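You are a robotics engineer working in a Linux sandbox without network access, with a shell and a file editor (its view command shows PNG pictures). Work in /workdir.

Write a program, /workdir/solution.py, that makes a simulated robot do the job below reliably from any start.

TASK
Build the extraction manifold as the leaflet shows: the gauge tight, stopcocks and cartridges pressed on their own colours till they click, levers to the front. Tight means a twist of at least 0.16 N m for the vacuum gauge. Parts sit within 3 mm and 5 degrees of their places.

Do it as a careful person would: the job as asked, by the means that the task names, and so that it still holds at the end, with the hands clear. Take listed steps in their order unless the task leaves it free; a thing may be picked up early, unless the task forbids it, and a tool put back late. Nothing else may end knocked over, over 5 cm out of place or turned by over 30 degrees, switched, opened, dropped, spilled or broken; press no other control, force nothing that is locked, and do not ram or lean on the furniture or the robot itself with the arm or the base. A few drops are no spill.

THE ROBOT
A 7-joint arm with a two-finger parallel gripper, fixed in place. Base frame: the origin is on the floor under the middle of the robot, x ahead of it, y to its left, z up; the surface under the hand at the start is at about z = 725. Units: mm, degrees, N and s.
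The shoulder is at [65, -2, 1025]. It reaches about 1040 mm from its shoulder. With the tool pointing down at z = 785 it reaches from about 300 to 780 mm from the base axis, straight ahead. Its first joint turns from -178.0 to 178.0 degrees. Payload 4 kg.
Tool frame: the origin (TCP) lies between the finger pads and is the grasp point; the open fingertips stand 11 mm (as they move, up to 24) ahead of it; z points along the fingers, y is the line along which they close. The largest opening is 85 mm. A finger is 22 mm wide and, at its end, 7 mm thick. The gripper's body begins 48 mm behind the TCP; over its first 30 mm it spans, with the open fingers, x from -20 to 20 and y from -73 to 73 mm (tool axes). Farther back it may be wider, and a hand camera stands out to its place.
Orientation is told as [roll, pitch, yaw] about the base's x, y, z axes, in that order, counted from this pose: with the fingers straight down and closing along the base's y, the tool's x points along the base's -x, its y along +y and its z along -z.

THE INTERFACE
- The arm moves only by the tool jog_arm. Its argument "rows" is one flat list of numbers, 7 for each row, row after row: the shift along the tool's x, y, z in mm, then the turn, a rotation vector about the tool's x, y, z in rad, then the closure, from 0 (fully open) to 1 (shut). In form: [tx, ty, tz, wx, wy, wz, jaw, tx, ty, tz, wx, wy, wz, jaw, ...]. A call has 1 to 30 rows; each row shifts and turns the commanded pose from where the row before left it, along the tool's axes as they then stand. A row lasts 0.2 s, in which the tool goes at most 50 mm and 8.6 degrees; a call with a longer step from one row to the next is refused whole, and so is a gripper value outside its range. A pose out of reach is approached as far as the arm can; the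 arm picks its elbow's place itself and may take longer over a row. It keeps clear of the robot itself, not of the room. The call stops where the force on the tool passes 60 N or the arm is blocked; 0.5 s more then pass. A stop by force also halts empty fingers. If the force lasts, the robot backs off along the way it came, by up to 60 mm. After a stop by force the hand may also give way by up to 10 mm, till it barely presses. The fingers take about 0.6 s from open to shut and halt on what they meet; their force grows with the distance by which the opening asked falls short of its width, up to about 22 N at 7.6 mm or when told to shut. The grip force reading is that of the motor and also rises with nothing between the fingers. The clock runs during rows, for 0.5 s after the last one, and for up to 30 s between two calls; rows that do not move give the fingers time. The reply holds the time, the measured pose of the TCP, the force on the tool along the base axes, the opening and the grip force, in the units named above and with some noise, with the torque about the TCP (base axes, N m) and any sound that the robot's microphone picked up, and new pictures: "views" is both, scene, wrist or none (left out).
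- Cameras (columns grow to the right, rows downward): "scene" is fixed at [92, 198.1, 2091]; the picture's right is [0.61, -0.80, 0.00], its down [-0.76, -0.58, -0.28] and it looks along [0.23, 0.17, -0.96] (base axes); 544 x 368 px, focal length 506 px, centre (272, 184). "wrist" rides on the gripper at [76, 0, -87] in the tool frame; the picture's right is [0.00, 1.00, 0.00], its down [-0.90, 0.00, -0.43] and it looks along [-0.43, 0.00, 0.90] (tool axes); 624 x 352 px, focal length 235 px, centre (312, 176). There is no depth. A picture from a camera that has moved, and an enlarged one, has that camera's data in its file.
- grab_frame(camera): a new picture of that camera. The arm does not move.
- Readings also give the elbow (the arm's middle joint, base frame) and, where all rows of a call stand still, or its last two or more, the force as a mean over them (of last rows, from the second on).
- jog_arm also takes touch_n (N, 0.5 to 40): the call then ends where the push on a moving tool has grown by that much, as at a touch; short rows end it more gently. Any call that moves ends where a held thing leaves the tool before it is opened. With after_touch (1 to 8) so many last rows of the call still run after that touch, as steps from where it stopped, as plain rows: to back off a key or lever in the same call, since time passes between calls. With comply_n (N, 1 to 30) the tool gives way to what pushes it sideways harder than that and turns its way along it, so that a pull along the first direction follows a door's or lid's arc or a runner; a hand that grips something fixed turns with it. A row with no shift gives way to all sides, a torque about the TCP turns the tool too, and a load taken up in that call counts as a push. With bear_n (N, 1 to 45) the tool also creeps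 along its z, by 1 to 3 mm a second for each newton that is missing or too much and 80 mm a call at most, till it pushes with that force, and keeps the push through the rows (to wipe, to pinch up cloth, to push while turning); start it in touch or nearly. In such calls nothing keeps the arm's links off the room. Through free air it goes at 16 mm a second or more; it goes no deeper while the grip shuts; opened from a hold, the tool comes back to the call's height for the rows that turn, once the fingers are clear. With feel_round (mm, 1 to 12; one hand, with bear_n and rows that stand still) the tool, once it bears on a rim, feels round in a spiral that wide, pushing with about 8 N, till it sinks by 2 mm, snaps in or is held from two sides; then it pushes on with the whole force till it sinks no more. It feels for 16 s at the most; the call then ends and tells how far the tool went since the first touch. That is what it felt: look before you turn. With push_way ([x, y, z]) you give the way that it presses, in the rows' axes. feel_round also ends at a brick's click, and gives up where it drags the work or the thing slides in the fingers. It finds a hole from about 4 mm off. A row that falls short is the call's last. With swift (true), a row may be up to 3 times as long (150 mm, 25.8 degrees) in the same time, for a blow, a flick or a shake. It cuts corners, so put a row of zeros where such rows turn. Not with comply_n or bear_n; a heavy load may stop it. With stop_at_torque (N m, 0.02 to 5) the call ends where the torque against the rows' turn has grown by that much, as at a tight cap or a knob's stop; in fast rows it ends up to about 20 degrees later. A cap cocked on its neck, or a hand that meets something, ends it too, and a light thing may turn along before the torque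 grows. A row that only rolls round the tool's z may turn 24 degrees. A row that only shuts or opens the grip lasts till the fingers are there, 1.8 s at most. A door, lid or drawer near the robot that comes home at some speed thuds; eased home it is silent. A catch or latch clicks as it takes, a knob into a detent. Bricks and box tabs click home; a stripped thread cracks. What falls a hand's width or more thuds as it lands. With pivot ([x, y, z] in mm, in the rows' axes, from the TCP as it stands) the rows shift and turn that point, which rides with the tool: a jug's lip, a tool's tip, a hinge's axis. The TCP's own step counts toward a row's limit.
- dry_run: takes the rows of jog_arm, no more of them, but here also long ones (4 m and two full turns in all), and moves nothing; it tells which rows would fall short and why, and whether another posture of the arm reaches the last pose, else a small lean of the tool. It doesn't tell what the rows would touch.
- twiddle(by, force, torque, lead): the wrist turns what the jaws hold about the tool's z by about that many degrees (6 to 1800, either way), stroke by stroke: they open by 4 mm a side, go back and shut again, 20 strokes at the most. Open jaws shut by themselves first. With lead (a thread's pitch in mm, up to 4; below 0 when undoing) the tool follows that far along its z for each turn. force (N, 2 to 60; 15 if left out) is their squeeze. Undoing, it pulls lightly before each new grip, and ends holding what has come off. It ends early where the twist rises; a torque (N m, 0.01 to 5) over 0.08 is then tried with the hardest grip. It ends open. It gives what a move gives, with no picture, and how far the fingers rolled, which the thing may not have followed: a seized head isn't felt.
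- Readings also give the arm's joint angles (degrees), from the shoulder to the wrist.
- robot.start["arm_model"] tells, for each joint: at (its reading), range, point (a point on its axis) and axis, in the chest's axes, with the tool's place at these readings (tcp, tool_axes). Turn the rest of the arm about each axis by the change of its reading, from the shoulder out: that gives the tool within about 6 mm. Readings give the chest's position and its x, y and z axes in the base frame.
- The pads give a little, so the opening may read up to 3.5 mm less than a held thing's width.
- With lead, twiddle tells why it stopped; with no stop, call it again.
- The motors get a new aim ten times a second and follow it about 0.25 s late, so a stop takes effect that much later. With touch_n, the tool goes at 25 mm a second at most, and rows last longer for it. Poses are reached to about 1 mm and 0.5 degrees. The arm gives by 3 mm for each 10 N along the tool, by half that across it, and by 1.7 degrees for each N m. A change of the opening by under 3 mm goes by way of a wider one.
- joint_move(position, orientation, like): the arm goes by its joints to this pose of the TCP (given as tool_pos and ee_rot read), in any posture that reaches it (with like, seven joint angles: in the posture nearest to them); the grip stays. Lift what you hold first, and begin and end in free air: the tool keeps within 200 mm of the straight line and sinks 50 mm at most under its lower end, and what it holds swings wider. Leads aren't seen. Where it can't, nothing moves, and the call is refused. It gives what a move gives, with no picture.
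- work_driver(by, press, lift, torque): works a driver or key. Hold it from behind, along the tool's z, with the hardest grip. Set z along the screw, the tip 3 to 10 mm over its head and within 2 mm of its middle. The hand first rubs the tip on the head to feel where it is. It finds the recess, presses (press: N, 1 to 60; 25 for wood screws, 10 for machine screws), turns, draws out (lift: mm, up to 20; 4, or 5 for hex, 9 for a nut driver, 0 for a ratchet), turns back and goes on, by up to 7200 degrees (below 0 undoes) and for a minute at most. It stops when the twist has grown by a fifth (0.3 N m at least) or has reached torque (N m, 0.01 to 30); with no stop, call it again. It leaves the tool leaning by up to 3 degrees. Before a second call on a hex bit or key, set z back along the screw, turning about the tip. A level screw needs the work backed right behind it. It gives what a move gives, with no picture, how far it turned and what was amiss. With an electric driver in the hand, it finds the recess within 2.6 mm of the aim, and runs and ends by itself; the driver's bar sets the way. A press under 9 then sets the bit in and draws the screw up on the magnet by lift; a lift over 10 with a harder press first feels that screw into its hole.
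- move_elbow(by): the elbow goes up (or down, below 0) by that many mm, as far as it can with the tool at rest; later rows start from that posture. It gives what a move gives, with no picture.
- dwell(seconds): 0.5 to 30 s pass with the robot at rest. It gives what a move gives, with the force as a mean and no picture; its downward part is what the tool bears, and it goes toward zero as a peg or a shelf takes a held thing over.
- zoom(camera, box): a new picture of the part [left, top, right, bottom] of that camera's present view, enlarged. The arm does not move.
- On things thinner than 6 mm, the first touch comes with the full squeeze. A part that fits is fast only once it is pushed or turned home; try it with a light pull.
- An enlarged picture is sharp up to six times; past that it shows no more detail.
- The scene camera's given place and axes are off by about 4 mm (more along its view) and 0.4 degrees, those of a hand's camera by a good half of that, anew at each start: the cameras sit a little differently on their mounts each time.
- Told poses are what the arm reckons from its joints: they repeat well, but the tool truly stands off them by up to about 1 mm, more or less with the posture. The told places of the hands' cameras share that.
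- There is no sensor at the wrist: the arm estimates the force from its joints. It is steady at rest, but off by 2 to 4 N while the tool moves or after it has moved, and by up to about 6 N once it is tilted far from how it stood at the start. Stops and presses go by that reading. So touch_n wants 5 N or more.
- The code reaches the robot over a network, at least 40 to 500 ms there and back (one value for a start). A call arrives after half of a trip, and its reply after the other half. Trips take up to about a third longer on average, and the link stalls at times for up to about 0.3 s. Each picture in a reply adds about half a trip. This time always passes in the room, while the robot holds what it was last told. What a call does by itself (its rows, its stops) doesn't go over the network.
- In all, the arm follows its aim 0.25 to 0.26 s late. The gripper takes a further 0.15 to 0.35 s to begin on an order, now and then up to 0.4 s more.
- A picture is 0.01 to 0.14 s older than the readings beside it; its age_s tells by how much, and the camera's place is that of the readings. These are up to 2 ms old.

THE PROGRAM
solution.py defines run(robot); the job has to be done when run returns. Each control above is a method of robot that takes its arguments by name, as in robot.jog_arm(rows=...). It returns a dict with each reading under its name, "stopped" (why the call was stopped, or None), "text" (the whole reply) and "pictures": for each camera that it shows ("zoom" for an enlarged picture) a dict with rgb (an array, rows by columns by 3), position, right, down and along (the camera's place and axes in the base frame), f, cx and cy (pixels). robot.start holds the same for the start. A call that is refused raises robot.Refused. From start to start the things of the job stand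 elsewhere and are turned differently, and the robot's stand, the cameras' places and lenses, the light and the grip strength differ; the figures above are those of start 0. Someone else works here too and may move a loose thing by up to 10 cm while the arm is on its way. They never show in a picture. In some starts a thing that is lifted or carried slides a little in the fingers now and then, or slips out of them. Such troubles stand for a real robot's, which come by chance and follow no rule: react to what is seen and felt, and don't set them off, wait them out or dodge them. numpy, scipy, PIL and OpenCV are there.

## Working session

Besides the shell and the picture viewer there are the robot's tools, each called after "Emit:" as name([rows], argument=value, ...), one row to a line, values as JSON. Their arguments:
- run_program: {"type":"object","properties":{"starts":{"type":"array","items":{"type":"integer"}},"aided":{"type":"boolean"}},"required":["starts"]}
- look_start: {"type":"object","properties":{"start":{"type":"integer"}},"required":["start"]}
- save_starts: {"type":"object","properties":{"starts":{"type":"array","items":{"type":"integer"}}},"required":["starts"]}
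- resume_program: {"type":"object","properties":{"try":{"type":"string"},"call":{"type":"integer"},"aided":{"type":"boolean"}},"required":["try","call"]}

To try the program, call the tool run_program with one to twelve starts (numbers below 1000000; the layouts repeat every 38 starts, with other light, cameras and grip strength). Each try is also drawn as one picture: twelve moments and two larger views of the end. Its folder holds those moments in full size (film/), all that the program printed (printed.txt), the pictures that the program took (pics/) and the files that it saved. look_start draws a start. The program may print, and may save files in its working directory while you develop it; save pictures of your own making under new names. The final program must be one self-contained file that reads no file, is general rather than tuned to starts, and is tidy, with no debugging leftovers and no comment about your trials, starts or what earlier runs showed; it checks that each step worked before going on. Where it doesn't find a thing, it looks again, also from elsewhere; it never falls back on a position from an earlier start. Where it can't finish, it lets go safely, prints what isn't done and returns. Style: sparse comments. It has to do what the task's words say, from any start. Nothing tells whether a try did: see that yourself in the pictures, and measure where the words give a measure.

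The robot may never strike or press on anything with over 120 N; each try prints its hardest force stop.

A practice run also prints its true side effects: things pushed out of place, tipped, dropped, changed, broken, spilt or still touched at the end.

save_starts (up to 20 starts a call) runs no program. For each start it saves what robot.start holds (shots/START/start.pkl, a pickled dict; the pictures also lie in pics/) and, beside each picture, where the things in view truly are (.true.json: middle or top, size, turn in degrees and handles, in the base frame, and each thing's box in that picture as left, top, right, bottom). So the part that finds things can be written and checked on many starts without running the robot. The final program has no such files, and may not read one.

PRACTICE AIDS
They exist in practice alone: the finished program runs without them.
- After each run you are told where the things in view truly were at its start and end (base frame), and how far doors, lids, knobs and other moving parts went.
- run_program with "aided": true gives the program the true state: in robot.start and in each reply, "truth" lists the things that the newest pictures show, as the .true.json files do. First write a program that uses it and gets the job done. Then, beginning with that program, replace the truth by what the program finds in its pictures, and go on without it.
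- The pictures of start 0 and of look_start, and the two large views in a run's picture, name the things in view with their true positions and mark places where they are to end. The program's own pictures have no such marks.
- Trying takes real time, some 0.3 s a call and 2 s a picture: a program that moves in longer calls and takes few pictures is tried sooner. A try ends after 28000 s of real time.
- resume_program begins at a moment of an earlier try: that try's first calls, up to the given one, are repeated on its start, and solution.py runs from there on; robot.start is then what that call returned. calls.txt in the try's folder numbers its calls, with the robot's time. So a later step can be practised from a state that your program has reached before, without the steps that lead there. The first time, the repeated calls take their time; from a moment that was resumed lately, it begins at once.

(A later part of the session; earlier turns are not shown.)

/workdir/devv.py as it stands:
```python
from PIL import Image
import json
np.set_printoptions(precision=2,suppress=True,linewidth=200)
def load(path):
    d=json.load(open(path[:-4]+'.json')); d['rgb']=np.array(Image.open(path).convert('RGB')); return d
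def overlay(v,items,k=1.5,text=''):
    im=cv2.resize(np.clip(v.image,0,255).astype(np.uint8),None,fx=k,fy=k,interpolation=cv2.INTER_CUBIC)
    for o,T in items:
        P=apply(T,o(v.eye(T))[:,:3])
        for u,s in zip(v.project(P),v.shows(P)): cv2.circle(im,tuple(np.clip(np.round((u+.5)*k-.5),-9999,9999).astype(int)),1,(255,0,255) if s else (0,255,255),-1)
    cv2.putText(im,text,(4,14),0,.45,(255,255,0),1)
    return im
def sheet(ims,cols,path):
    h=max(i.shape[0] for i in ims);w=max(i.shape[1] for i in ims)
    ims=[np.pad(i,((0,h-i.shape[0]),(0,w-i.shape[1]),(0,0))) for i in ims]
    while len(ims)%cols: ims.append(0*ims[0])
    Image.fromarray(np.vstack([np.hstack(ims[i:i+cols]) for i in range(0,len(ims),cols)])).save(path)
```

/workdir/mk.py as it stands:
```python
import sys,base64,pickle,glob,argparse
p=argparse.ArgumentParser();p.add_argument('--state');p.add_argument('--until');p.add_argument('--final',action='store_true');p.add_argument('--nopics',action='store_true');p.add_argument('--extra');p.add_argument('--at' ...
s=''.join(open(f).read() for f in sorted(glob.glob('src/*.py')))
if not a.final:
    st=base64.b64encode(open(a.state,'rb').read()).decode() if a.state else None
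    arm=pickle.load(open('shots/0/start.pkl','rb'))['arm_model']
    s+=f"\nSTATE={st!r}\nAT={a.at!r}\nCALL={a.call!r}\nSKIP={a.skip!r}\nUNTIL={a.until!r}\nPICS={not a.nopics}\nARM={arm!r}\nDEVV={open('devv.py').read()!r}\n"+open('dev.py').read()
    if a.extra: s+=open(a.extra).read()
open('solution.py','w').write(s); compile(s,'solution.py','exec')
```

Emit:
run_program(starts=[41,42,43,48], aided=true)

```text
start 41: the program crashed; ended at 480 s after 218 calls; force stops 0; side effects: none; picture: runs/023_start41/film.png
truly, at the start (base frame, mm): vacuum tank middle [480.0, 381.0, 771.0], turned -145.0 degrees; grey tube rack middle [92.0, 536.0, 760.0], turned -47.0 degrees; collection tube middle [83.0, 651.0, 763.0], turned -37.0 degrees; collection tube middle [117.0, 626.0, 763.0], turned -37.0 degrees; collection tube middle [151.0, 601.0, 763.0], turned -37.0 degrees; collection tube middle [185.0, 576.0, 763.0], turned -37.0 degrees; manifold lid middle [283.0, 435.0, 739.0], turned -146.0 degrees; red stopcock middle [580.0, 199.0, 762.0], turned -38.0 degrees; red cartridge middle [596.0, 265.0, 763.0], turned -53.0 degrees; yellow stopcock middle [527.0, 269.0, 762.0], turned -73.0 degrees; yellow cartridge middle [646.0, 198.0, 763.0], turned -53.0 degrees; green stopcock middle [606.0, 165.0, 762.0], turned -23.0 degrees; green cartridge middle [570.0, 299.0, 763.0], turned -53.0 degrees; blue stopcock middle [553.0, 234.0, 762.0], turned -63.0 degrees; blue cartridge middle [621.0, 232.0, 763.0], turned -53.0 degrees; vacuum gauge middle [651.0, 281.0, 760.0], turned -53.0 degrees
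truly, at the end (base frame, mm): vacuum tank middle [450.0, 428.0, 771.0], turned -144.0 degrees; grey tube rack middle [92.0, 536.0, 760.0], turned -47.0 degrees; collection tube middle [301.0, 553.0, 758.0], turned -60.0 degrees; collection tube middle [117.0, 626.0, 763.0], turned -37.0 degrees; collection tube middle [151.0, 601.0, 763.0], turned -37.0 degrees; collection tube middle [185.0, 576.0, 763.0], turned -37.0 degrees; manifold lid middle [283.0, 435.0, 739.0], turned -146.0 degrees; red stopcock middle [535.0, 250.0, 758.0], turned -61.0 degrees; red cartridge middle [595.0, 265.0, 763.0], turned -53.0 degrees; yellow stopcock middle [527.0, 268.0, 762.0], turned -73.0 degrees; yellow cartridge middle [646.0, 198.0, 763.0], turned -53.0 degrees; green stopcock middle [606.0, 165.0, 762.0], turned -23.0 degrees; green cartridge middle [503.0, 373.0, 735.0], turned -127.0 degrees; blue stopcock middle [553.0, 234.0, 762.0], turned -63.0 degrees; blue cartridge middle [621.0, 232.0, 763.0], turned -53.0 degrees; vacuum gauge middle [651.0, 281.0, 760.0], turned -53.0 degrees
Traceback (most recent call last):
  File "solution.py", line 1866, in run
    try: _run(s)
         ~~~~^^^
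  File "solution.py", line 1882, in _run
    try: job.regain(part)
         ~~~~~~~~~~^^^^^^
  File "solution.py", line 1857, in hook
    def hook(self,part): log('== regain at call',N[0]); save(self); _regain(self,part); log('== regained',getattr(self.places[part][0],'name',None),f'real {time.time()-T0:.0f}')
                                                                    ~~~~~~~^^^^^^^^^^^
  File "solution.py", line 1307, in regain
    T = self.seek(part)
  File "solution.py", line 1811, in hook
    log('SEEK',part.name,self.lost[part].round()); T=_seek(self,part); c=mid(part,T); t=truth_of(part.name); t=min(t,key=lambda t:np.linalg.norm(t[0]-c)) if t else None
                                                     ~~~~~^^^^^^^^^^^
  File "solution.py", line 1398, in seek
    return max(turns, key=lambda T: contrast(first, lever_shape, T) + contrast(second, lever_shape, T))
  File "solution.py", line 1398, in <lambda>
    return max(turns, key=lambda T: contrast(first, lever_shape, T) + contrast(second, lever_shape, T))
                                                                      ~~~~~~~~^^^^^^^^^^^^^^^^^^^^^^^^
  File "solution.py", line 530, in contrast
    inner, outer = (sample(view.image, pixels + side * steps).mean(0) for side in (1, -1))
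    ^^^^^^^^^^^^
  File "solution.py", line 530, in <genexpr>
    inner, outer = (sample(view.image, pixels + side * steps).mean(0) for side in (1, -1))
                    ~~~~~~^^^^^^^^^^^^^^^^^^^^^^^^^^^^^^^^^^^
  File "solution.py", line 295, in sample
    return cv2.remap(image, pixels.astype(np.float32), None, how, borderMode=cv2.BORDER_REPLICATE)
           ~~~~~~~~~^^^^^^^^^^^^^^^^^^^^^^^^^^^^^^^^^^^^^^^^^^^^^^^^^^^^^^^^^^^^^^^^^^^^^^^^^^^^^^
cv2.error: OpenCV(4.12.0) /io/opencv/modules/imgproc/src/imgwarp.cpp:1703: error: (-215:Assertion failed) !_map1.empty() in function 'remap'

start 42: the program crashed; ended at 257 s after 141 calls; force stops 3, the hardest at 66 N; side effects: none; picture: runs/023_start42/film.png
truly, at the start (base frame, mm): vacuum tank middle [362.0, 492.0, 771.0], turned -170.0 degrees; grey tube rack middle [-4.0, 659.0, 760.0], turned -51.0 degrees; collection tube middle [87.0, 736.0, 763.0], turned -54.0 degrees; collection tube middle [112.0, 702.0, 763.0], turned -54.0 degrees; collection tube middle [136.0, 667.0, 763.0], turned -54.0 degrees; collection tube middle [160.0, 633.0, 763.0], turned -54.0 degrees; manifold lid middle [269.0, 796.0, 739.0], turned -73.0 degrees; red stopcock middle [556.0, 264.0, 762.0], turned -26.0 degrees; red cartridge middle [559.0, 332.0, 763.0], turned -41.0 degrees; yellow stopcock middle [491.0, 322.0, 762.0], turned -61.0 degrees; yellow cartridge middle [621.0, 277.0, 763.0], turned -41.0 degrees; green stopcock middle [589.0, 236.0, 762.0], turned -11.0 degrees; green cartridge middle [527.0, 360.0, 763.0], turned -41.0 degrees; blue stopcock middle [523.0, 293.0, 762.0], turned -51.0 degrees; blue cartridge middle [590.0, 304.0, 763.0], turned -41.0 degrees; vacuum gauge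 middle [610.0, 359.0, 760.0], turned -41.0 degrees
truly, at the end (base frame, mm): vacuum tank middle [428.0, 476.0, 771.0], turned -175.0 degrees; grey tube rack middle [-4.0, 659.0, 760.0], turned -51.0 degrees; collection tube middle [87.0, 737.0, 763.0], turned -55.0 degrees; collection tube middle [112.0, 703.0, 763.0], turned -52.0 degrees; collection tube middle [136.0, 668.0, 763.0], turned -55.0 degrees; collection tube middle [160.0, 634.0, 763.0], turned -55.0 degrees; manifold lid middle [269.0, 796.0, 739.0], turned -73.0 degrees; red stopcock middle [556.0, 264.0, 762.0], turned -26.0 degrees; red cartridge middle [559.0, 332.0, 763.0], turned -42.0 degrees; yellow stopcock middle [491.0, 322.0, 762.0], turned -62.0 degrees; yellow cartridge middle [489.0, 397.0, 745.0], turned -114.0 degrees; green stopcock middle [344.0, 397.0, 736.0], turned -101.0 degrees; green cartridge middle [528.0, 360.0, 763.0], turned -40.0 degrees; blue stopcock middle [523.0, 293.0, 762.0], turned -51.0 degrees; blue cartridge middle [590.0, 304.0, 763.0], turned -41.0 degrees; vacuum gauge middle [610.0, 359.0, 760.0], turned -42.0 degrees
Traceback (most recent call last):
  File "solution.py", line 1866, in run
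    try: _run(s)
         ~~~~^^^
  File "solution.py", line 1882, in _run
    try: job.regain(part)
         ~~~~~~~~~~^^^^^^
  File "solution.py", line 1857, in hook
    def hook(self,part): log('== regain at call',N[0]); save(self); _regain(self,part); log('== regained',getattr(self.places[part][0],'name',None),f'real {time.time()-T0:.0f}')
                                                                    ~~~~~~~^^^^^^^^^^^
  File "solution.py", line 1307, in regain
    T = self.seek(part)
  File "solution.py", line 1811, in hook
    log('SEEK',part.name,self.lost[part].round()); T=_seek(self,part); c=mid(part,T); t=truth_of(part.name); t=min(t,key=lambda t:np.linalg.norm(t[0]-c)) if t else None
                                                     ~~~~~^^^^^^^^^^^
  File "solution.py", line 1398, in seek
    return max(turns, key=lambda T: contrast(first, lever_shape, T) + contrast(second, lever_shape, T))
  File "solution.py", line 1398, in <lambda>
    return max(turns, key=lambda T: contrast(first, lever_shape, T) + contrast(second, lever_shape, T))
                                                                      ~~~~~~~~^^^^^^^^^^^^^^^^^^^^^^^^
  File "solution.py", line 530, in contrast
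    inner, outer = (sample(view.image, pixels + side * steps).mean(0) for side in (1, -1))
    ^^^^^^^^^^^^
  File "solution.py", line 530, in <genexpr>
    inner, outer = (sample(view.image, pixels + side * steps).mean(0) for side in (1, -1))
                    ~~~~~~^^^^^^^^^^^^^^^^^^^^^^^^^^^^^^^^^^^
  File "solution.py", line 295, in sample
    return cv2.remap(image, pixels.astype(np.float32), None, how, borderMode=cv2.BORDER_REPLICATE)
           ~~~~~~~~~^^^^^^^^^^^^^^^^^^^^^^^^^^^^^^^^^^^^^^^^^^^^^^^^^^^^^^^^^^^^^^^^^^^^^^^^^^^^^^
cv2.error: OpenCV(4.12.0) /io/opencv/modules/imgproc/src/imgwarp.cpp:1703: error: (-215:Assertion failed) !_map1.empty() in function 'remap'

start 43: the program crashed; ended at 312 s after 160 calls; force stops 0; side effects: none; picture: runs/023_start43/film.png
truly, at the start (base frame, mm): vacuum tank middle [368.0, 447.0, 771.0], turned -21.0 degrees; grey tube rack middle [17.0, 647.0, 760.0], turned -65.0 degrees; collection tube middle [104.0, 706.0, 763.0], turned -47.0 degrees; collection tube middle [132.0, 676.0, 763.0], turned -47.0 degrees; collection tube middle [161.0, 645.0, 763.0], turned -47.0 degrees; collection tube middle [190.0, 614.0, 763.0], turned -47.0 degrees; manifold lid middle [257.0, 704.0, 739.0], turned -31.0 degrees; red stopcock middle [663.0, 246.0, 762.0], turned -9.0 degrees; red cartridge middle [645.0, 312.0, 763.0], turned -24.0 degrees; yellow stopcock middle [583.0, 281.0, 762.0], turned -44.0 degrees; yellow cartridge middle [721.0, 278.0, 763.0], turned -24.0 degrees; green stopcock middle [703.0, 229.0, 762.0], turned 6.0 degrees; green cartridge middle [606.0, 328.0, 763.0], turned -24.0 degrees; blue stopcock middle [623.0, 264.0, 762.0], turned -34.0 degrees; blue cartridge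 middle [683.0, 295.0, 763.0], turned -24.0 degrees; vacuum gauge middle [686.0, 352.0, 760.0], turned -24.0 degrees
truly, at the end (base frame, mm): vacuum tank middle [368.0, 447.0, 771.0], turned -21.0 degrees; grey tube rack middle [17.0, 647.0, 760.0], turned -65.0 degrees; collection tube middle [104.0, 706.0, 763.0], turned -47.0 degrees; collection tube middle [132.0, 676.0, 763.0], turned -47.0 degrees; collection tube middle [161.0, 645.0, 763.0], turned -47.0 degrees; collection tube middle [291.0, 491.0, 746.0], turned -126.0 degrees; manifold lid middle [257.0, 704.0, 739.0], turned -31.0 degrees; red stopcock middle [663.0, 246.0, 762.0], turned -9.0 degrees; red cartridge middle [645.0, 311.0, 763.0], turned 147.0 degrees; yellow stopcock middle [583.0, 281.0, 762.0], turned -44.0 degrees; yellow cartridge middle [721.0, 278.0, 763.0], turned -24.0 degrees; green stopcock middle [702.0, 229.0, 762.0], turned 6.0 degrees; green cartridge middle [606.0, 328.0, 763.0], turned -24.0 degrees; blue stopcock middle [397.0, 249.0, 730.0], turned 140.0 degrees; blue cartridge middle [683.0, 295.0, 763.0], turned -24.0 degrees; vacuum gauge middle [685.0, 352.0, 760.0], turned -24.0 degrees
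Traceback (most recent call last):
  File "solution.py", line 1866, in run
    try: _run(s)
         ~~~~^^^
  File "solution.py", line 1882, in _run
    try: job.regain(part)
         ~~~~~~~~~~^^^^^^
  File "solution.py", line 1857, in hook
    def hook(self,part): log('== regain at call',N[0]); save(self); _regain(self,part); log('== regained',getattr(self.places[part][0],'name',None),f'real {time.time()-T0:.0f}')
                                                                    ~~~~~~~^^^^^^^^^^^
  File "solution.py", line 1307, in regain
    T = self.seek(part)
  File "solution.py", line 1811, in hook
    log('SEEK',part.name,self.lost[part].round()); T=_seek(self,part); c=mid(part,T); t=truth_of(part.name); t=min(t,key=lambda t:np.linalg.norm(t[0]-c)) if t else None
                                                     ~~~~~^^^^^^^^^^^
  File "solution.py", line 1398, in seek
    return max(turns, key=lambda T: contrast(first, lever_shape, T) + contrast(second, lever_shape, T))
  File "solution.py", line 1398, in <lambda>
    return max(turns, key=lambda T: contrast(first, lever_shape, T) + contrast(second, lever_shape, T))
                                    ~~~~~~~~^^^^^^^^^^^^^^^^^^^^^^^
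  File "solution.py", line 530, in contrast
    inner, outer = (sample(view.image, pixels + side * steps).mean(0) for side in (1, -1))
    ^^^^^^^^^^^^
  File "solution.py", line 530, in <genexpr>
    inner, outer = (sample(view.image, pixels + side * steps).mean(0) for side in (1, -1))
                    ~~~~~~^^^^^^^^^^^^^^^^^^^^^^^^^^^^^^^^^^^
  File "solution.py", line 295, in sample
    return cv2.remap(image, pixels.astype(np.float32), None, how, borderMode=cv2.BORDER_REPLICATE)
           ~~~~~~~~~^^^^^^^^^^^^^^^^^^^^^^^^^^^^^^^^^^^^^^^^^^^^^^^^^^^^^^^^^^^^^^^^^^^^^^^^^^^^^^
cv2.error: OpenCV(4.12.0) /io/opencv/modules/imgproc/src/imgwarp.cpp:1703: error: (-215:Assertion failed) !_map1.empty() in function 'remap'

start 48: the program crashed; ended at 335 s after 176 calls; force stops 0; side effects: none; picture: runs/023_start48/film.png
truly, at the start (base frame, mm): vacuum tank middle [340.0, 320.0, 771.0], turned 96.0 degrees; grey tube rack middle [43.0, 484.0, 760.0], turned 155.0 degrees; collection tube middle [154.0, 573.0, 763.0], turned -60.0 degrees; collection tube middle [175.0, 537.0, 763.0], turned -60.0 degrees; collection tube middle [195.0, 500.0, 763.0], turned -60.0 degrees; collection tube middle [216.0, 464.0, 763.0], turned -60.0 degrees; manifold lid middle [271.0, 692.0, 739.0], turned -30.0 degrees; red stopcock middle [606.0, 193.0, 762.0], turned -23.0 degrees; red cartridge middle [605.0, 261.0, 763.0], turned -38.0 degrees; yellow stopcock middle [538.0, 247.0, 762.0], turned -58.0 degrees; yellow cartridge middle [671.0, 209.0, 763.0], turned -38.0 degrees; green stopcock middle [640.0, 167.0, 762.0], turned -8.0 degrees; green cartridge middle [572.0, 287.0, 763.0], turned -38.0 degrees; blue stopcock middle [572.0, 220.0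, 762.0], turned -48.0 degrees; blue cartridge middle [638.0, 235.0, 763.0], turned -38.0 degrees; vacuum gauge middle [655.0, 290.0, 760.0], turned -38.0 degrees
truly, at the end (base frame, mm): vacuum tank middle [340.0, 320.0, 771.0], turned 96.0 degrees; grey tube rack middle [43.0, 484.0, 760.0], turned 155.0 degrees; collection tube middle [155.0, 572.0, 763.0], turned -118.0 degrees; collection tube middle [176.0, 536.0, 763.0], turned -61.0 degrees; collection tube middle [196.0, 499.0, 763.0], turned -61.0 degrees; collection tube middle [217.0, 463.0, 763.0], turned -61.0 degrees; manifold lid middle [271.0, 692.0, 739.0], turned -30.0 degrees; red stopcock middle [606.0, 193.0, 762.0], turned -23.0 degrees; red cartridge middle [605.0, 261.0, 763.0], turned -38.0 degrees; yellow stopcock middle [538.0, 247.0, 762.0], turned -58.0 degrees; green stopcock middle [640.0, 167.0, 762.0], turned -8.0 degrees; green cartridge middle [572.0, 287.0, 763.0], turned -17.0 degrees; blue stopcock middle [545.0, 210.0, 732.0], turned 58.0 degrees; blue cartridge middle [638.0, 235.0, 763.0], turned -38.0 degrees; vacuum gauge middle [655.0, 291.0, 760.0], turned -38.0 degrees; white fittings stand middle [624.0, 251.0, 739.0], turned -38.0 degrees
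Traceback (most recent call last):
  File "solution.py", line 1866, in run
    try: _run(s)
         ~~~~^^^
  File "solution.py", line 1882, in _run
    try: job.regain(part)
         ~~~~~~~~~~^^^^^^
  File "solution.py", line 1857, in hook
    def hook(self,part): log('== regain at call',N[0]); save(self); _regain(self,part); log('== regained',getattr(self.places[part][0],'name',None),f'real {time.time()-T0:.0f}')
                                                                    ~~~~~~~^^^^^^^^^^^
  File "solution.py", line 1307, in regain
    T = self.seek(part)
  File "solution.py", line 1811, in hook
    log('SEEK',part.name,self.lost[part].round()); T=_seek(self,part); c=mid(part,T); t=truth_of(part.name); t=min(t,key=lambda t:np.linalg.norm(t[0]-c)) if t else None
                                                     ~~~~~^^^^^^^^^^^
  File "solution.py", line 1398, in seek
    return max(turns, key=lambda T: contrast(first, lever_shape, T) + contrast(second, lever_shape, T))
  File "solution.py", line 1398, in <lambda>
    return max(turns, key=lambda T: contrast(first, lever_shape, T) + contrast(second, lever_shape, T))
                                    ~~~~~~~~^^^^^^^^^^^^^^^^^^^^^^^
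  File "solution.py", line 530, in contrast
    inner, outer = (sample(view.image, pixels + side * steps).mean(0) for side in (1, -1))
    ^^^^^^^^^^^^
  File "solution.py", line 530, in <genexpr>
    inner, outer = (sample(view.image, pixels + side * steps).mean(0) for side in (1, -1))
                    ~~~~~~^^^^^^^^^^^^^^^^^^^^^^^^^^^^^^^^^^^
  File "solution.py", line 295, in sample
    return cv2.remap(image, pixels.astype(np.float32), None, how, borderMode=cv2.BORDER_REPLICATE)
           ~~~~~~~~~^^^^^^^^^^^^^^^^^^^^^^^^^^^^^^^^^^^^^^^^^^^^^^^^^^^^^^^^^^^^^^^^^^^^^^^^^^^^^^
cv2.error: OpenCV(4.12.0) /io/opencv/modules/imgproc/src/imgwarp.cpp:1703: error: (-215:Assertion failed) !_map1.empty() in function 'remap'
```

```bash
cd /workdir && wc -l src/*.py mk.py && cat src/a_vision.py
```

```text
  570 src/a_vision.py
  235 src/b_arm.py
  936 src/c_job.py
    9 mk.py
 1750 total
"""Builds the extraction manifold: gauge, rack, tubes, lid, stopcocks, cartridges.

Lengths are in mm and angles in degrees. A pose is a 4 x 4 matrix; a part's own frame
has its origin in the middle of its underside, with z up.
"""
import copy
import itertools
from contextlib import suppress
from functools import cached_property, partial

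import cv2
import numpy as np
from scipy.optimize import least_squares
from scipy.spatial import Delaunay
from scipy.spatial.transform import Rotation

BENCH = 725.0
ROW = (-63.0, -21.0, 21.0, 63.0)
PORTS = dict(zip(("red", "yellow", "green", "blue"), ROW))


class Trouble(Exception):
    """A step did not work out."""


# ---------------------------------------------------------------- geometry

def pose(x=0.0, y=0.0, z=0.0, yaw=0.0):
    c, s = np.cos(np.radians(yaw)), np.sin(np.radians(yaw))
    return np.array([[c, -s, 0, x], [s, c, 0, y], [0, 0, 1, z], [0, 0, 0, 1]], float)


def nudge(v):
    """The pose, or poses, for a shift and a rotation vector."""
    v = np.array(v, float)
    T = np.zeros(v.shape[:-1] + (4, 4))
    T[..., :3, :3] = Rotation.from_rotvec(v[..., 3:], degrees=True).as_matrix()
    T[..., :3, 3] = v[..., :3]
    T[..., 3, 3] = 1
    return T


def difference(A, B):
    """The nudge that takes A to B, in A's axes."""
    D = inv(A) @ B
    return np.r_[D[:3, 3], Rotation.from_matrix(D[:3, :3]).as_rotvec(degrees=True)]


def inv(T):
    return np.linalg.inv(T)


def apply(T, points):
    return np.asarray(points, float) @ T[:3, :3].T + T[:3, 3]


def raised(T, by):
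    return pose(z=by) @ T


def bearing(v):
    return np.degrees(np.arctan2(v[1], v[0]))


def yaw_of(T):
    return bearing(T[:2, 0])


def tilt_of(T):
    return np.degrees(np.arccos(np.clip(T[2, 2], -1, 1)))


def wrap(angle):
    return (angle + 180) % 360 - 180


def unit(v):
    return v / (np.linalg.norm(v, axis=-1, keepdims=True) + 1e-12)


def behind(eye, points, low, high):
    """Which points a box hides from the eye."""
    way = points - eye + 1e-9
    a, b = (np.array(low) - eye) / way, (np.array(high) - eye) / way
    enter, leave = np.minimum(a, b).max(-1), np.maximum(a, b).min(-1)
    return (enter < leave) & (leave > 0) & (enter < 0.99)


# ---------------------------------------------------------------- outlines
# An outline has a row for each edge point: its place, its direction, and the mix of
# red, green and blue that is higher on its left side. It depends on where the eye is.

LIGHT = np.full(3, 1 / 3)
DARK = -LIGHT
CREAM = np.array([0.9, 0.4, -0.5])
TEAL = np.array([-1.6, 1.3, 0.3])
GLASS = 2.5 * TEAL + 0.5 * DARK
EITHER = np.zeros(3)
HUES = {"red": np.array([1, -0.8, -0.2]), "yellow": np.array([0.4, 0.6, -1]),
        "green": np.array([-0.8, 1, -0.2]), "blue": np.array([-0.6, -0.4, 1])}
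ABOVE = np.array([0.0, 1.0, 1e4])


def line(a, b, mix, n):
    a, b = np.array(a, float), np.array(b, float)
    t = (np.arange(n)[:, None] + 0.5) / n
    return np.hstack([a + t * (b - a), np.tile(np.r_[unit(b - a), mix], (n, 1))])


def rectangle(x, y, z, a, b, mix, gap=6.0):
    corners = np.array([(x - a, y - b, z), (x + a, y - b, z), (x + a, y + b, z), (x - a, y + b, z)])
    return np.vstack([line(p, q, mix, max(3, int(np.linalg.norm(q - p) / gap)))
                      for p, q in zip(corners, np.roll(corners, -1, 0))])


def arc(x, y, z, r, mix, n=16, middle=0.0, half=np.pi):
    t = middle + half * ((np.arange(n) + 0.5) * 2 / n - 1)
    return np.c_[x + r * np.cos(t), y + r * np.sin(t), z + 0 * t,
                 -np.sin(t), np.cos(t), 0 * t, np.tile(mix, (n, 1))]


def barrel(eye, r, low, high, mix, band=False, n=12):
    """The contour of a cylinder, or of a band round one."""
    near = np.arctan2(eye[1], eye[0])
    half = np.arccos(min(0.99, r / (np.hypot(*eye[:2]) + 1e-6)))
    left, right = (r * np.array([np.cos(a), np.sin(a)]) for a in (near + half, near - half))
    edges = [line([*left, low], [*left, high], mix, n), line([*right, high], [*right, low], mix, n)]
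    for z, sign in ((low, 1), (high, -1)):
        if band or sign * (eye[2] - z) > 0:
            edges.append(arc(0, 0, z, r, sign * mix, n, near, half))
        else:
            edges.append(arc(0, 0, z, r, -sign * mix, n, near + np.pi, np.pi - half))
    return np.vstack(edges)


def unhidden(eye, edges, *boxes):
    edges = np.vstack(edges)
    for low, high in boxes:
        edges = edges[~behind(eye, edges[:, :3], low, high)]
    return edges


def tank_outline(eye):
    plate = rectangle(33, 0, 3, 133, 44, DARK)
    return unhidden(eye, [rectangle(0, 0, 93, 96, 40, TEAL), rectangle(0, 0, 93, 90, 34, -TEAL),
                          plate[plate[:, 0] > 100], rectangle(146, 0, 41.6, 15.8, 15.8, LIGHT)],
                    ((126, -20, 3), (166, 20, 41)))


def rack_outline(eye):
    base = rectangle(0, 0, 7.9, 89.6, 33.3, DARK)
    base[np.cross(base[:, 3:6], eye - base[:, :3])[:, 2] < 0, 2] = 3.5
    return unhidden(eye, [base, rack_deck_outline(eye)], ((-86, -15, 9), (86, 15, 36.5)), ((-8, -5, 38), (8, 5, 71)))


def rack_deck_outline(eye):
    holes = [arc(x, 0, 36.75, 8.65, DARK if eye is ABOVE else EITHER) for x in ROW]
    return unhidden(eye, [rectangle(0, 0, 37.5, 86, 14.75, EITHER)] + holes, ((-8, -5, 38), (8, 5, 71)))


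def row_of_holes(eye, z, r):
    return np.vstack([arc(x, 0, z, r, DARK, 8, np.arctan2(eye[1], eye[0] - x), np.pi if eye is ABOVE else 1.4)
                      for x in ROW])


def stand_outline(eye):
    top = unhidden(eye, [rectangle(0, 0, 26, 83.8, 21.9, CREAM, 4)], *[((x - 8, -8, 27), (x + 8, 8, 71)) for x in ROW])
    return np.vstack([top, row_of_holes(eye, 26, 8.8)])


def lid_outline(eye):
    edges = [rectangle(0, 0, 13.7, 97.7, 41.8, CREAM, 12)]
    for colour, x in PORTS.items():
        hue = HUES[colour]
        edges += [arc(x, 0, 28, 10.9, hue, 24), arc(x, 0, 28, 4.3, -hue, 8),
                  rectangle(x, -27.5, 14, 13.9, 8.4, hue)]
    return unhidden(eye, edges, ((-84, -13, 14), (84, 13, 27.5)))


def tray_outline(eye):
    top = unhidden(eye, [rectangle(0, 4, 28, 83.8, 69.8, CREAM)], ((-20, 34, 33), (20, 74, 51)))
    return np.vstack([top, row_of_holes(eye, 28, 9)])


def above(outline, z):
    def upper(eye):
        rows = outline(eye)
        return rows[rows[:, 2] > z]
    return upper


def level_edges(outline):
    def level(eye):
        rows = outline(eye)
        return rows[np.abs(rows[:, 5]) < 0.5]
    return level


def carried(outline, T):
    """The outline of a thing that lies at T in another frame."""
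    def moved(eye):
        rows = outline(apply(inv(T), eye))
        return np.c_[apply(T, rows[:, :3]), rows[:, 3:6] @ T[:3, :3].T, rows[:, 6:]]
    return moved


def gauge_outline(eye):
    return np.vstack([arc(0, 0, 32.2, 18.05, LIGHT, 48), arc(0, 0, 32.6, 1.8, DARK, 8),
                      barrel(eye, 19.9, 17.4, 31.1, DARK)])


def tube_outline(eye):
    near = np.arctan2(eye[1], eye[0])
    label = [arc(0, 0, z, 8.15, mix, 12, near + side, 1.2)
             for z, side, mix in ((44, 0, EITHER), (58, 0, EITHER), (44, np.pi, EITHER), (58, np.pi, DARK))]
    return np.vstack([arc(0, 0, 66, 6.8, DARK, 24), arc(0, 0, 66, 8, LIGHT, 24), barrel(eye, 8, 0.7, 66, EITHER)[:36]] + label)


def stopcock_outline(colour):
    def outline(eye):
        return unhidden(eye, [barrel(eye, 6.5, 8, 34, HUES[colour])[:36], arc(0, 0, 34, 3.75, DARK),
                              arc(0, 0, 32.7, 2.5, DARK), arc(0, 0, 34, 6.45, EITHER, 24)],
                        ((-2, -16, 12), (2, -11, 30)), ((-4, -12, 15), (4, -6.6, 23)))
    return outline


def cartridge_outline(colour):
    def outline(eye):
        band = unhidden(eye, [barrel(eye, 7.6, 29, 62, HUES[colour], True, 16)[:48]], ((-9, -9, 68), (9, 9, 70)))
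        return np.vstack([band, arc(0, 0, 70, 6.37, DARK, 24), arc(0, 0, 70, 9.5, EITHER, 16)])
    return outline


# The outlines above are of upright things. These hold from every side, for parts that have fallen.

def gauge_shape(eye):
    edges, side = [barrel(eye, 19.9, 17.4, 31.5, DARK)], np.hypot(*eye[:2])
    if eye[2] > 32 + 0.3 * side:
        edges += [arc(0, 0, 32.2, 18.05, LIGHT, 24), arc(0, 0, 32.6, 1.8, DARK, 12)]
    if eye[2] < 0.3 * side:
        edges += [barrel(eye, 8.6, 10.3, 17.4, HUES["yellow"], n=9)]
    if abs(eye[2]) < 0.7 * side:
        edges += [barrel(eye, 4.8, 0, 10, HUES["yellow"], n=6)[:18]]
    return np.vstack(edges)


def tube_shape(eye):
    body = barrel(eye, 8, 0.2, 44, GLASS)[:36]
    if abs(eye[2]) < np.hypot(*eye[:2]):
        mouth = barrel(eye, 8, 58, 66, GLASS)
        return np.vstack([body, barrel(eye, 8.15, 44, 58, -GLASS, True)[24:], mouth[:24:4], mouth[36:]])
    mouth = [arc(0, 0, 66, 6.8, 2 * DARK, 20)] if eye[2] > 0 else []
    return np.vstack([body, barrel(eye, 8.15, 44, 58, 2 * LIGHT, True, 8)[16:]] + mouth)


def stopcock_shape(colour):
    def shape(eye):
        if abs(eye[2]) < 1.2 * np.hypot(*eye[:2]):
            end = barrel(eye, 2.1, 0.3, 8, HUES[colour], n=5)[:15]
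        else:
            end = arc(0, 0, 34, 3.75, DARK, 12) if eye[2] > 0 else arc(0, 0, 2, 2.1, EITHER, 6)
        return np.vstack([barrel(eye, 6.5, 8, 34, HUES[colour]), end])
    return shape


def lever_shape(eye):
    bar = carried(lambda eye: barrel(eye, 2.2, 11, 31, LIGHT), pose(0, -13.5))(eye)
    return unhidden(eye, [bar[:24], bar[24::3]], ((-5.5, -5.5, 8), (5.5, 5.5, 34)))


def cartridge_shape(colour):
    def shape(eye):
        body = [barrel(eye, 7.6, 29, 63.8, HUES[colour], True), barrel(eye, 7.3, 12, 29, EITHER, n=8)[:16],
                barrel(eye, 2, 0.3, 8, EITHER, n=3)[:9]]
        top = arc(0, 0, 70, 6.37, DARK) if eye[2] > np.hypot(*eye[:2]) else barrel(eye, 9.5, 68.5, 70, EITHER, n=8)[24:]
        return np.vstack([unhidden(eye, body, ((-8, -8, 68), (8, 8, 70)), ((-6, -6, 12), (6, 6, 28))), top])
    return shape


# ---------------------------------------------------------------- pictures

ROUGHLY = (4, 2.5, 1.5, 1.5)


def white_balance(rgb):
    pixels = rgb.reshape(-1, 3).astype(np.float32) + 1
    level = pixels.mean(1)
    usable = (level >= np.median(level)) & (pixels.max(1) < 250)
    if usable.sum() < 100:
        return np.ones(3, np.float32)
    return 1 / np.median(pixels[usable] / level[usable, None], axis=0)


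def sample(image, pixels, how=cv2.INTER_LINEAR):
    return cv2.remap(image, pixels.astype(np.float32), None, how, borderMode=cv2.BORDER_REPLICATE)


def slopes(image, mix, blur, floor):
    """The direction in which a mix of colours grows; it fades out where the slope is weak."""
    level = cv2.GaussianBlur(image.mean(2), (0, 0), 3 * blur) + 15
    plane = cv2.GaussianBlur(image @ np.float32(mix if np.any(mix) else LIGHT), (0, 0), blur)
    g = np.dstack([cv2.Sobel(plane, -1, 1, 0), cv2.Sobel(plane, -1, 0, 1)]) * (blur / 8 / level[..., None])
    return g / np.sqrt((g * g).sum(2, keepdims=True) + floor ** 2)


class View:
    """A picture with its camera. Boxes in `blinds` hide what is behind them, those in `linkage` only where it is black."""

    def __init__(self, picture, gains):
        self.told = np.eye(4)
        axes = np.array([picture["right"], picture["down"], picture["along"]], float).T
        self.told[:3, :3] = Rotation.from_matrix(axes).as_matrix()
        self.told[:3, 3] = picture["position"]
        self.T = self.told
        self.f = picture["f"]
        self.centre = np.array([picture["cx"], picture["cy"]]) - 0.5
        self.image = cv2.GaussianBlur(np.float32(picture["rgb"]) * np.float32(gains), (0, 0), 0.7)
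        self.size = np.array(self.image.shape[1::-1])
        self.blinds, self.linkage = [], []

    def project(self, points):
        q = (points - self.T[:3, 3]) @ self.T[:3, :3]
        return self.f * q[..., :2] / np.maximum(q[..., 2:], 1) + self.centre

    def on_plane(self, pixels, z):
        q = (np.asarray(pixels, float) - self.centre) / self.f
        rays = q @ self.T[:3, :2].T + self.T[:3, 2]
        return self.T[:3, 3] + rays * (z - self.T[2, 3]) / np.minimum(rays[..., 2:], -0.05)

    def eye(self, T):
        return apply(inv(T), self.T[:3, 3])

    def scale(self, point):
        """Pixels to the mm."""
        return self.f / max(30.0, (point - self.T[:3, 3]) @ self.T[:3, 2])

    def shows(self, points):
        pixels = self.project(points)
        seen = ((pixels > 3) & (pixels < self.size - 4)).all(-1)
        for T, low, high in self.blinds:
            seen &= ~behind(self.eye(T), apply(inv(T), points), low, high)
        for T, low, high in self.linkage:
            x, y = np.moveaxis(np.clip(pixels, 0, self.size - 1).astype(int), -1, 0)
            seen &= ~(behind(self.eye(T), apply(inv(T), points), low, high) & self.black[y, x])
        return seen

    @cached_property
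    def black(self):
        level = self.image.max(2)
        return cv2.erode(level, np.ones((9, 9))) < 0.3 * np.percentile(level, 85)

    def colours(self, points):
        return sample(self.image, self.project(points)[None])[0]

    def plan(self, corner, shape, step, z):
        """The picture as it falls on a level plane, and where it has something to show."""
        y, x = np.mgrid[:shape[0], :shape[1]] * step
        points = np.dstack([x + corner[0], y + corner[1], 0 * x + z])
        blur = 0.4 * step * self.scale(points[shape[0] // 2, shape[1] // 2])
        return sample(cv2.GaussianBlur(self.image, (0, 0), min(blur, 6)), self.project(points)), self.shows(points)

    def normals(self, points, ways):
        pixels = self.project(points)
        along = unit(self.project(points + 0.1 * ways) - pixels)
        return pixels, along, along[..., ::-1] * [1, -1]


class Edges:
    """The edges that a picture has within `reach` mm of an outline."""
    scale = span = 1.0

    def __init__(self, view, outline, T, reach):
        rows = outline(view.eye(T))
        self.view, self.count = view, len(rows)
        rows = rows[view.shows(apply(T, rows[:, :3]))]
        points, ways = apply(T, rows[:, :3]), rows[:, 3:6] @ T[:3, :3].T
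        pixels, along, left = view.normals(points, ways)
        self.found, shift = np.zeros(len(rows), bool), np.zeros(len(rows))
        if len(rows) >= 6:
            self.scale = view.scale(points.mean(0))
            self.span = max(2.5, reach * self.scale)
            self.found, shift = self.nearest(pixels, along, left, rows[:, None, 6:])
        self.points, self.left = rows[self.found, :3], left[self.found]
        self.pixels = (pixels + shift[:, None] * left)[self.found]
        self.fixes = unit(np.cross(ways, points - view.T[:3, 3])[:, :2])

    def nearest(self, pixels, along, left, mix):
        """Which points have an edge, and how many pixels to their left it lies."""
        offsets = np.arange(-np.ceil(self.span) - 1, np.ceil(self.span) + 1.1, 0.5)
        across = pixels[:, None] + offsets[:, None] * left[:, None]
        profile = np.mean([sample(self.view.image, across + k * along[:, None], cv2.INTER_CUBIC)
                           for k in (-2, -1, 0, 1, 2)], 0)
        rise = (profile[:, 4:] - profile[:, :-4]) / (profile.mean((1, 2), keepdims=True) + 15)
        offsets = offsets[2:-2]
        rise = np.where(mix.any(2), (rise * mix).sum(2), np.abs(rise.mean(2)))
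        before, at, after = rise[:, :-2], rise[:, 1:-1], rise[:, 2:]
        peak = (at >= before) & (at > after) & (at > 0.025)
        merit = peak * np.sqrt(np.abs(at)) * np.exp(-0.7 * (offsets[1:-1] / self.span) ** 2)
        i, j = np.arange(len(pixels)), merit.argmax(1)
        return peak[i, j], offsets[j + 1] + 0.25 * (after - before)[i, j] / np.maximum((2 * at - before - after)[i, j], 1e-9)

    def misses(self, T):
        return ((self.view.project(apply(T, self.points)) - self.pixels) * self.left).sum(1)

    def matched(self, T, close):
        return np.abs(self.misses(T)) < max(1.0, close * self.scale)

    def share(self, T, close):
        """Each point fixes the thing in one level direction. This is the matching share in the worst one."""
        matched = self.fixes[self.found][self.matched(T, close)]
        shares = np.linalg.eigvals(np.linalg.solve(self.fixes.T @ self.fixes + 1.5 * np.eye(2), matched.T @ matched))
        return max(0.0, shares.real.min()) * min(1.0, len(self.fixes) / (0.4 * self.count))


def search(view, outline, z, low, high, step=3.0, yaws=range(0, 360, 4), count=4, apart=2):
    """The likeliest upright poses of a thing standing at height z between two corners."""
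    rows = outline(ABOVE)
    rows = rows[::1 + len(rows) // 130]
    pad = int(np.linalg.norm(rows[:, :2], axis=1).max() / step) + 2
    w, h = (np.subtract(high, low) / step).astype(int) + 1
    plans, fields = {}, {}
    keys = [(2 * round(row[2] / 2), *row[6:]) for row in rows]
    for key in set(keys):
        if key[0] not in plans:
            plans[key[0]] = view.plan(np.subtract(low, pad * step), (h + 2 * pad, w + 2 * pad), step, z + key[0])
        image, seen = plans[key[0]]
        fields[key] = cv2.split(slopes(image, key[1:], 0.9, 0.015) * seen[..., None])
    best, best_yaw = np.full((h, w), -1, np.float32), np.zeros((h, w))
    for yaw in yaws:
        turn = pose(yaw=yaw)[:2, :2]
        places = np.round(rows[:, :2] @ turn.T / step).astype(int) + pad
        lefts = np.c_[-rows[:, 4], rows[:, 3]] @ turn.T / len(rows)
        total = np.zeros((h, w), np.float32)
        for key, (x, y), left in zip(keys, places, lefts):
            if any(key[1:]):
                for field, share in zip(fields[key], left):
                    cv2.scaleAdd(field[y:y + h, x:x + w], share, total, total)
        best_yaw[total > best] = yaw
        best = np.maximum(best, total)
    found = []
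    for _ in range(count):
        y, x = np.unravel_index(best.argmax(), best.shape)
        found.append(pose(low[0] + x * step, low[1] + y * step, z, best_yaw[y, x]))
        cv2.circle(best, (int(x), int(y)), apart, -1, -1)
    return found


def best_of(view, outline, poses, grain):
    """The pose, of many about `grain` mm apart, whose outline suits the picture best."""
    middle = poses[len(poses) // 2]
    rows = outline(view.eye(middle))
    blur = max(1.0, 0.6 * grain * view.scale(apply(middle, rows[:, :3].mean(0))))
    score = np.zeros(len(poses))
    turns = poses[:, :3, :3].transpose(0, 2, 1)
    for mix in np.unique(rows[:, 6:], axis=0):
        part = rows[(rows[:, 6:] == mix).all(1)]
        pixels, _, left = view.normals(part[:, :3] @ turns + poses[:, None, :3, 3], part[:, 3:6] @ turns)
        agree = (sample(slopes(view.image, mix, blur, 0.02), pixels) * left).sum(2) ** 3
        agree *= ((pixels > 0) & (pixels < view.size)).all(2)
        score += (agree if mix.any() else 0.6 * np.abs(agree)).sum(1)
    return poses[score.argmax()]


def fit(view, outline, T, slack, reaches=(4, 2.5, 1.5, 0.8), second=None):
    """Lays an outline on the edges of a picture, or of two. `slack` is how far each of the pose's six
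    numbers may be off. Gives the pose and the share of edges that match, in the direction where fewest do."""
    views = [view, second] if second else [view]
    prior, slack = T, np.maximum(slack, 1e-3)
    probes = nudge(0.01 * np.eye(6))
    for reach in reaches:
        edges = [Edges(view, outline, T, reach) for view in views]
        if any(len(e.points) < 6 for e in edges):
            return T, 0.0
        for width in (0.6, 0.4, 0.25, 0.18, 0.18):
            H, pull = np.diag(slack ** -2.0), difference(prior, T) / slack ** 2
            for e in edges:
                miss = e.misses(T)
                J = np.stack([(e.misses(T @ probe) - miss) / 0.01 for probe in probes], 1)
                weight = 1 / (1 + (miss / width / e.span) ** 2) ** 2
                H, pull = H + J.T @ (weight[:, None] * J), pull + J.T @ (weight * miss)
            T = T @ nudge(-np.linalg.solve(H, pull))
    return T, min(e.share(T, max(0.25, 0.45 * reach)) for e in edges)


def facing(view, point):
    """A frame at a point, with its z towards the camera."""
    way = view.T[:3, 3] - point
    return pose(*point, bearing(way)) @ nudge([0, 0, 0, 0, np.degrees(np.arccos(unit(way)[2])), 0])


def spot(view, shape, point, radius, count=1):
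    """Likely poses, with their shares, of a round thing that lies in any way with its middle near a point."""
    frame, level = facing(view, point), copy.copy(view)
    level.T, level.linkage = inv(frame) @ view.T, []
    level.blinds = [(inv(frame) @ T, low, high) for T, low, high in view.blinds]
    found = []
    for tilt in (8, 18, 30, 45, 65, 90, 120, 145, 165):
        lie = nudge([0, 0, 0, 0, tilt, 0])
        flat = carried(shape, lie)(ABOVE) * [1, 1, 0, 1, 1, 0, 1, 1, 1]
        flat[:, 3:6] = unit(flat[:, 3:6])
        for yaws in (range(0, 180, 10), range(180, 360, 10)):
            for T in search(level, lambda eye: flat, 0, (-radius, -radius), (radius, radius), 1.5, yaws, count, 15):
                T, share = fit(view, carried(shape, lie), frame @ T, (4, 4, 6, 0, 10, 10), ROUGHLY)
                found.append((T @ lie, np.sqrt(share * contrast(view, shape, T @ lie))))
    return sorted(found, key=lambda f: -f[1])


def triangulate(first, second, shape, T):
    """Fixes a round thing, spotted at T in one picture, with a second picture."""
    T = T @ pose(yaw=bearing(first.eye(T)))
    ray = unit(first.T[:3, 3] - T[:3, 3])
    poses = [pose(*depth * ray) @ T @ nudge([0, 0, 0, 0, tilt, 0]) for depth in range(-24, 25, 2) for tilt in range(-30, 31, 6)]
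    T, share = fit(first, shape, best_of(second, shape, np.array(poses), 2), (5, 5, 5, 10, 10, 0), ROUGHLY, second)
    return T, np.sqrt(share * min(contrast(view, shape, T) for view in (first, second)))


def agreement(view, outline, T, close=0.25):
    """The share of an outline that lies on edges."""
    edges = Edges(view, outline, T, 2 * close)
    return edges.matched(T, close).sum() / max(len(edges.fixes), 30)


def contrast(view, outline, T):
    """How clearly the colours on the two sides of an outline differ the right way, up to 1."""
    rows = outline(view.eye(T))
    rows = rows[rows[:, 6:].any(1)]
    points = apply(T, rows[:, :3])
    pixels, along, left = view.normals(points, rows[:, 3:6] @ T[:3, :3].T)
    steps = view.scale(T[:3, 3]) * np.array([a * along + b * left for a in (-1, 0, 1) for b in (0.9, 1.6)])
    inner, outer = (sample(view.image, pixels + side * steps).mean(0) for side in (1, -1))
    rise = ((inner - outer) * rows[:, 6:]).sum(1) / (np.maximum(inner, outer).mean(1) + 15)
    seen = view.shows(points)
    return max(0.0, np.tanh(rise[seen] / 0.15).sum() / max(seen.sum(), 0.7 * len(rows)))


def find_lever(view, T, span):
    """A stopcock's pose, turned to where a bar as wide as its lever stands out from both sides."""
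    crest = [(-11.4, z) for z in (26, 27.5, 29)] + [(y, 30.7) for y in (-12.3, -13.1, -13.9, -14.7)]
    points = [(x + dx, y, z) for y, z in crest for x in (-2, -1, 1, 2) for dx in (-0.3, 0, 0.3)]
    turns = np.arange(-span, span + 0.1, 0.25)
    seen = np.array([view.colours(apply(T @ pose(yaw=turn), points)) for turn in turns])
    a, b, c, d = np.log(seen.reshape(len(turns), -1, 4, 3, 3).mean(3) + 15).transpose(2, 0, 1, 3)
    score = np.sqrt(np.maximum(0, ((b - a) * (c - d)).sum(2))).sum(1)
    weight = np.maximum(1e-9, score - 0.6 * score.max()) * (np.abs(turns - turns[score.argmax()]) < 4)
    return T @ pose(yaw=np.average(turns, weights=weight))


def calibrate(views, poses, outline):
    """The hand camera's true seat, and a thing's pose on the bench, from where it appears in several views."""
    T = pose(*np.mean(poses, 0)[:2, 3], BENCH, yaw_of(poses[0]))
    x = np.zeros(10)
    slack = np.array([3, 3, 3, 0.3, 0.3, 0.3, 20, 20, 0.3, 5])

    def place(x):
        for view in views:
            view.T = view.told @ nudge(x[:6])
        return T @ pose(*x[6:])

    seen = [Edges(view, outline, fit(view, outline, at, (4, 4, 4, 0.5, 0.5, 2), (2, 1.2, 0.8))[0], 0.8)
            for view, at in zip(views, poses)]

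    def misses(x):
        at = place(x)
        return np.concatenate([edges.misses(at) for edges in seen])

    weight = 1.0
    for width in (3, 1.5, 1, 1):
        x = least_squares(lambda x: np.r_[0.4 * weight * misses(x), x / slack], x).x
        weight = 1 / (1 + (misses(x) / width) ** 2)
    return nudge(x[:6]), place(x), np.median(np.abs(misses(x)))
```

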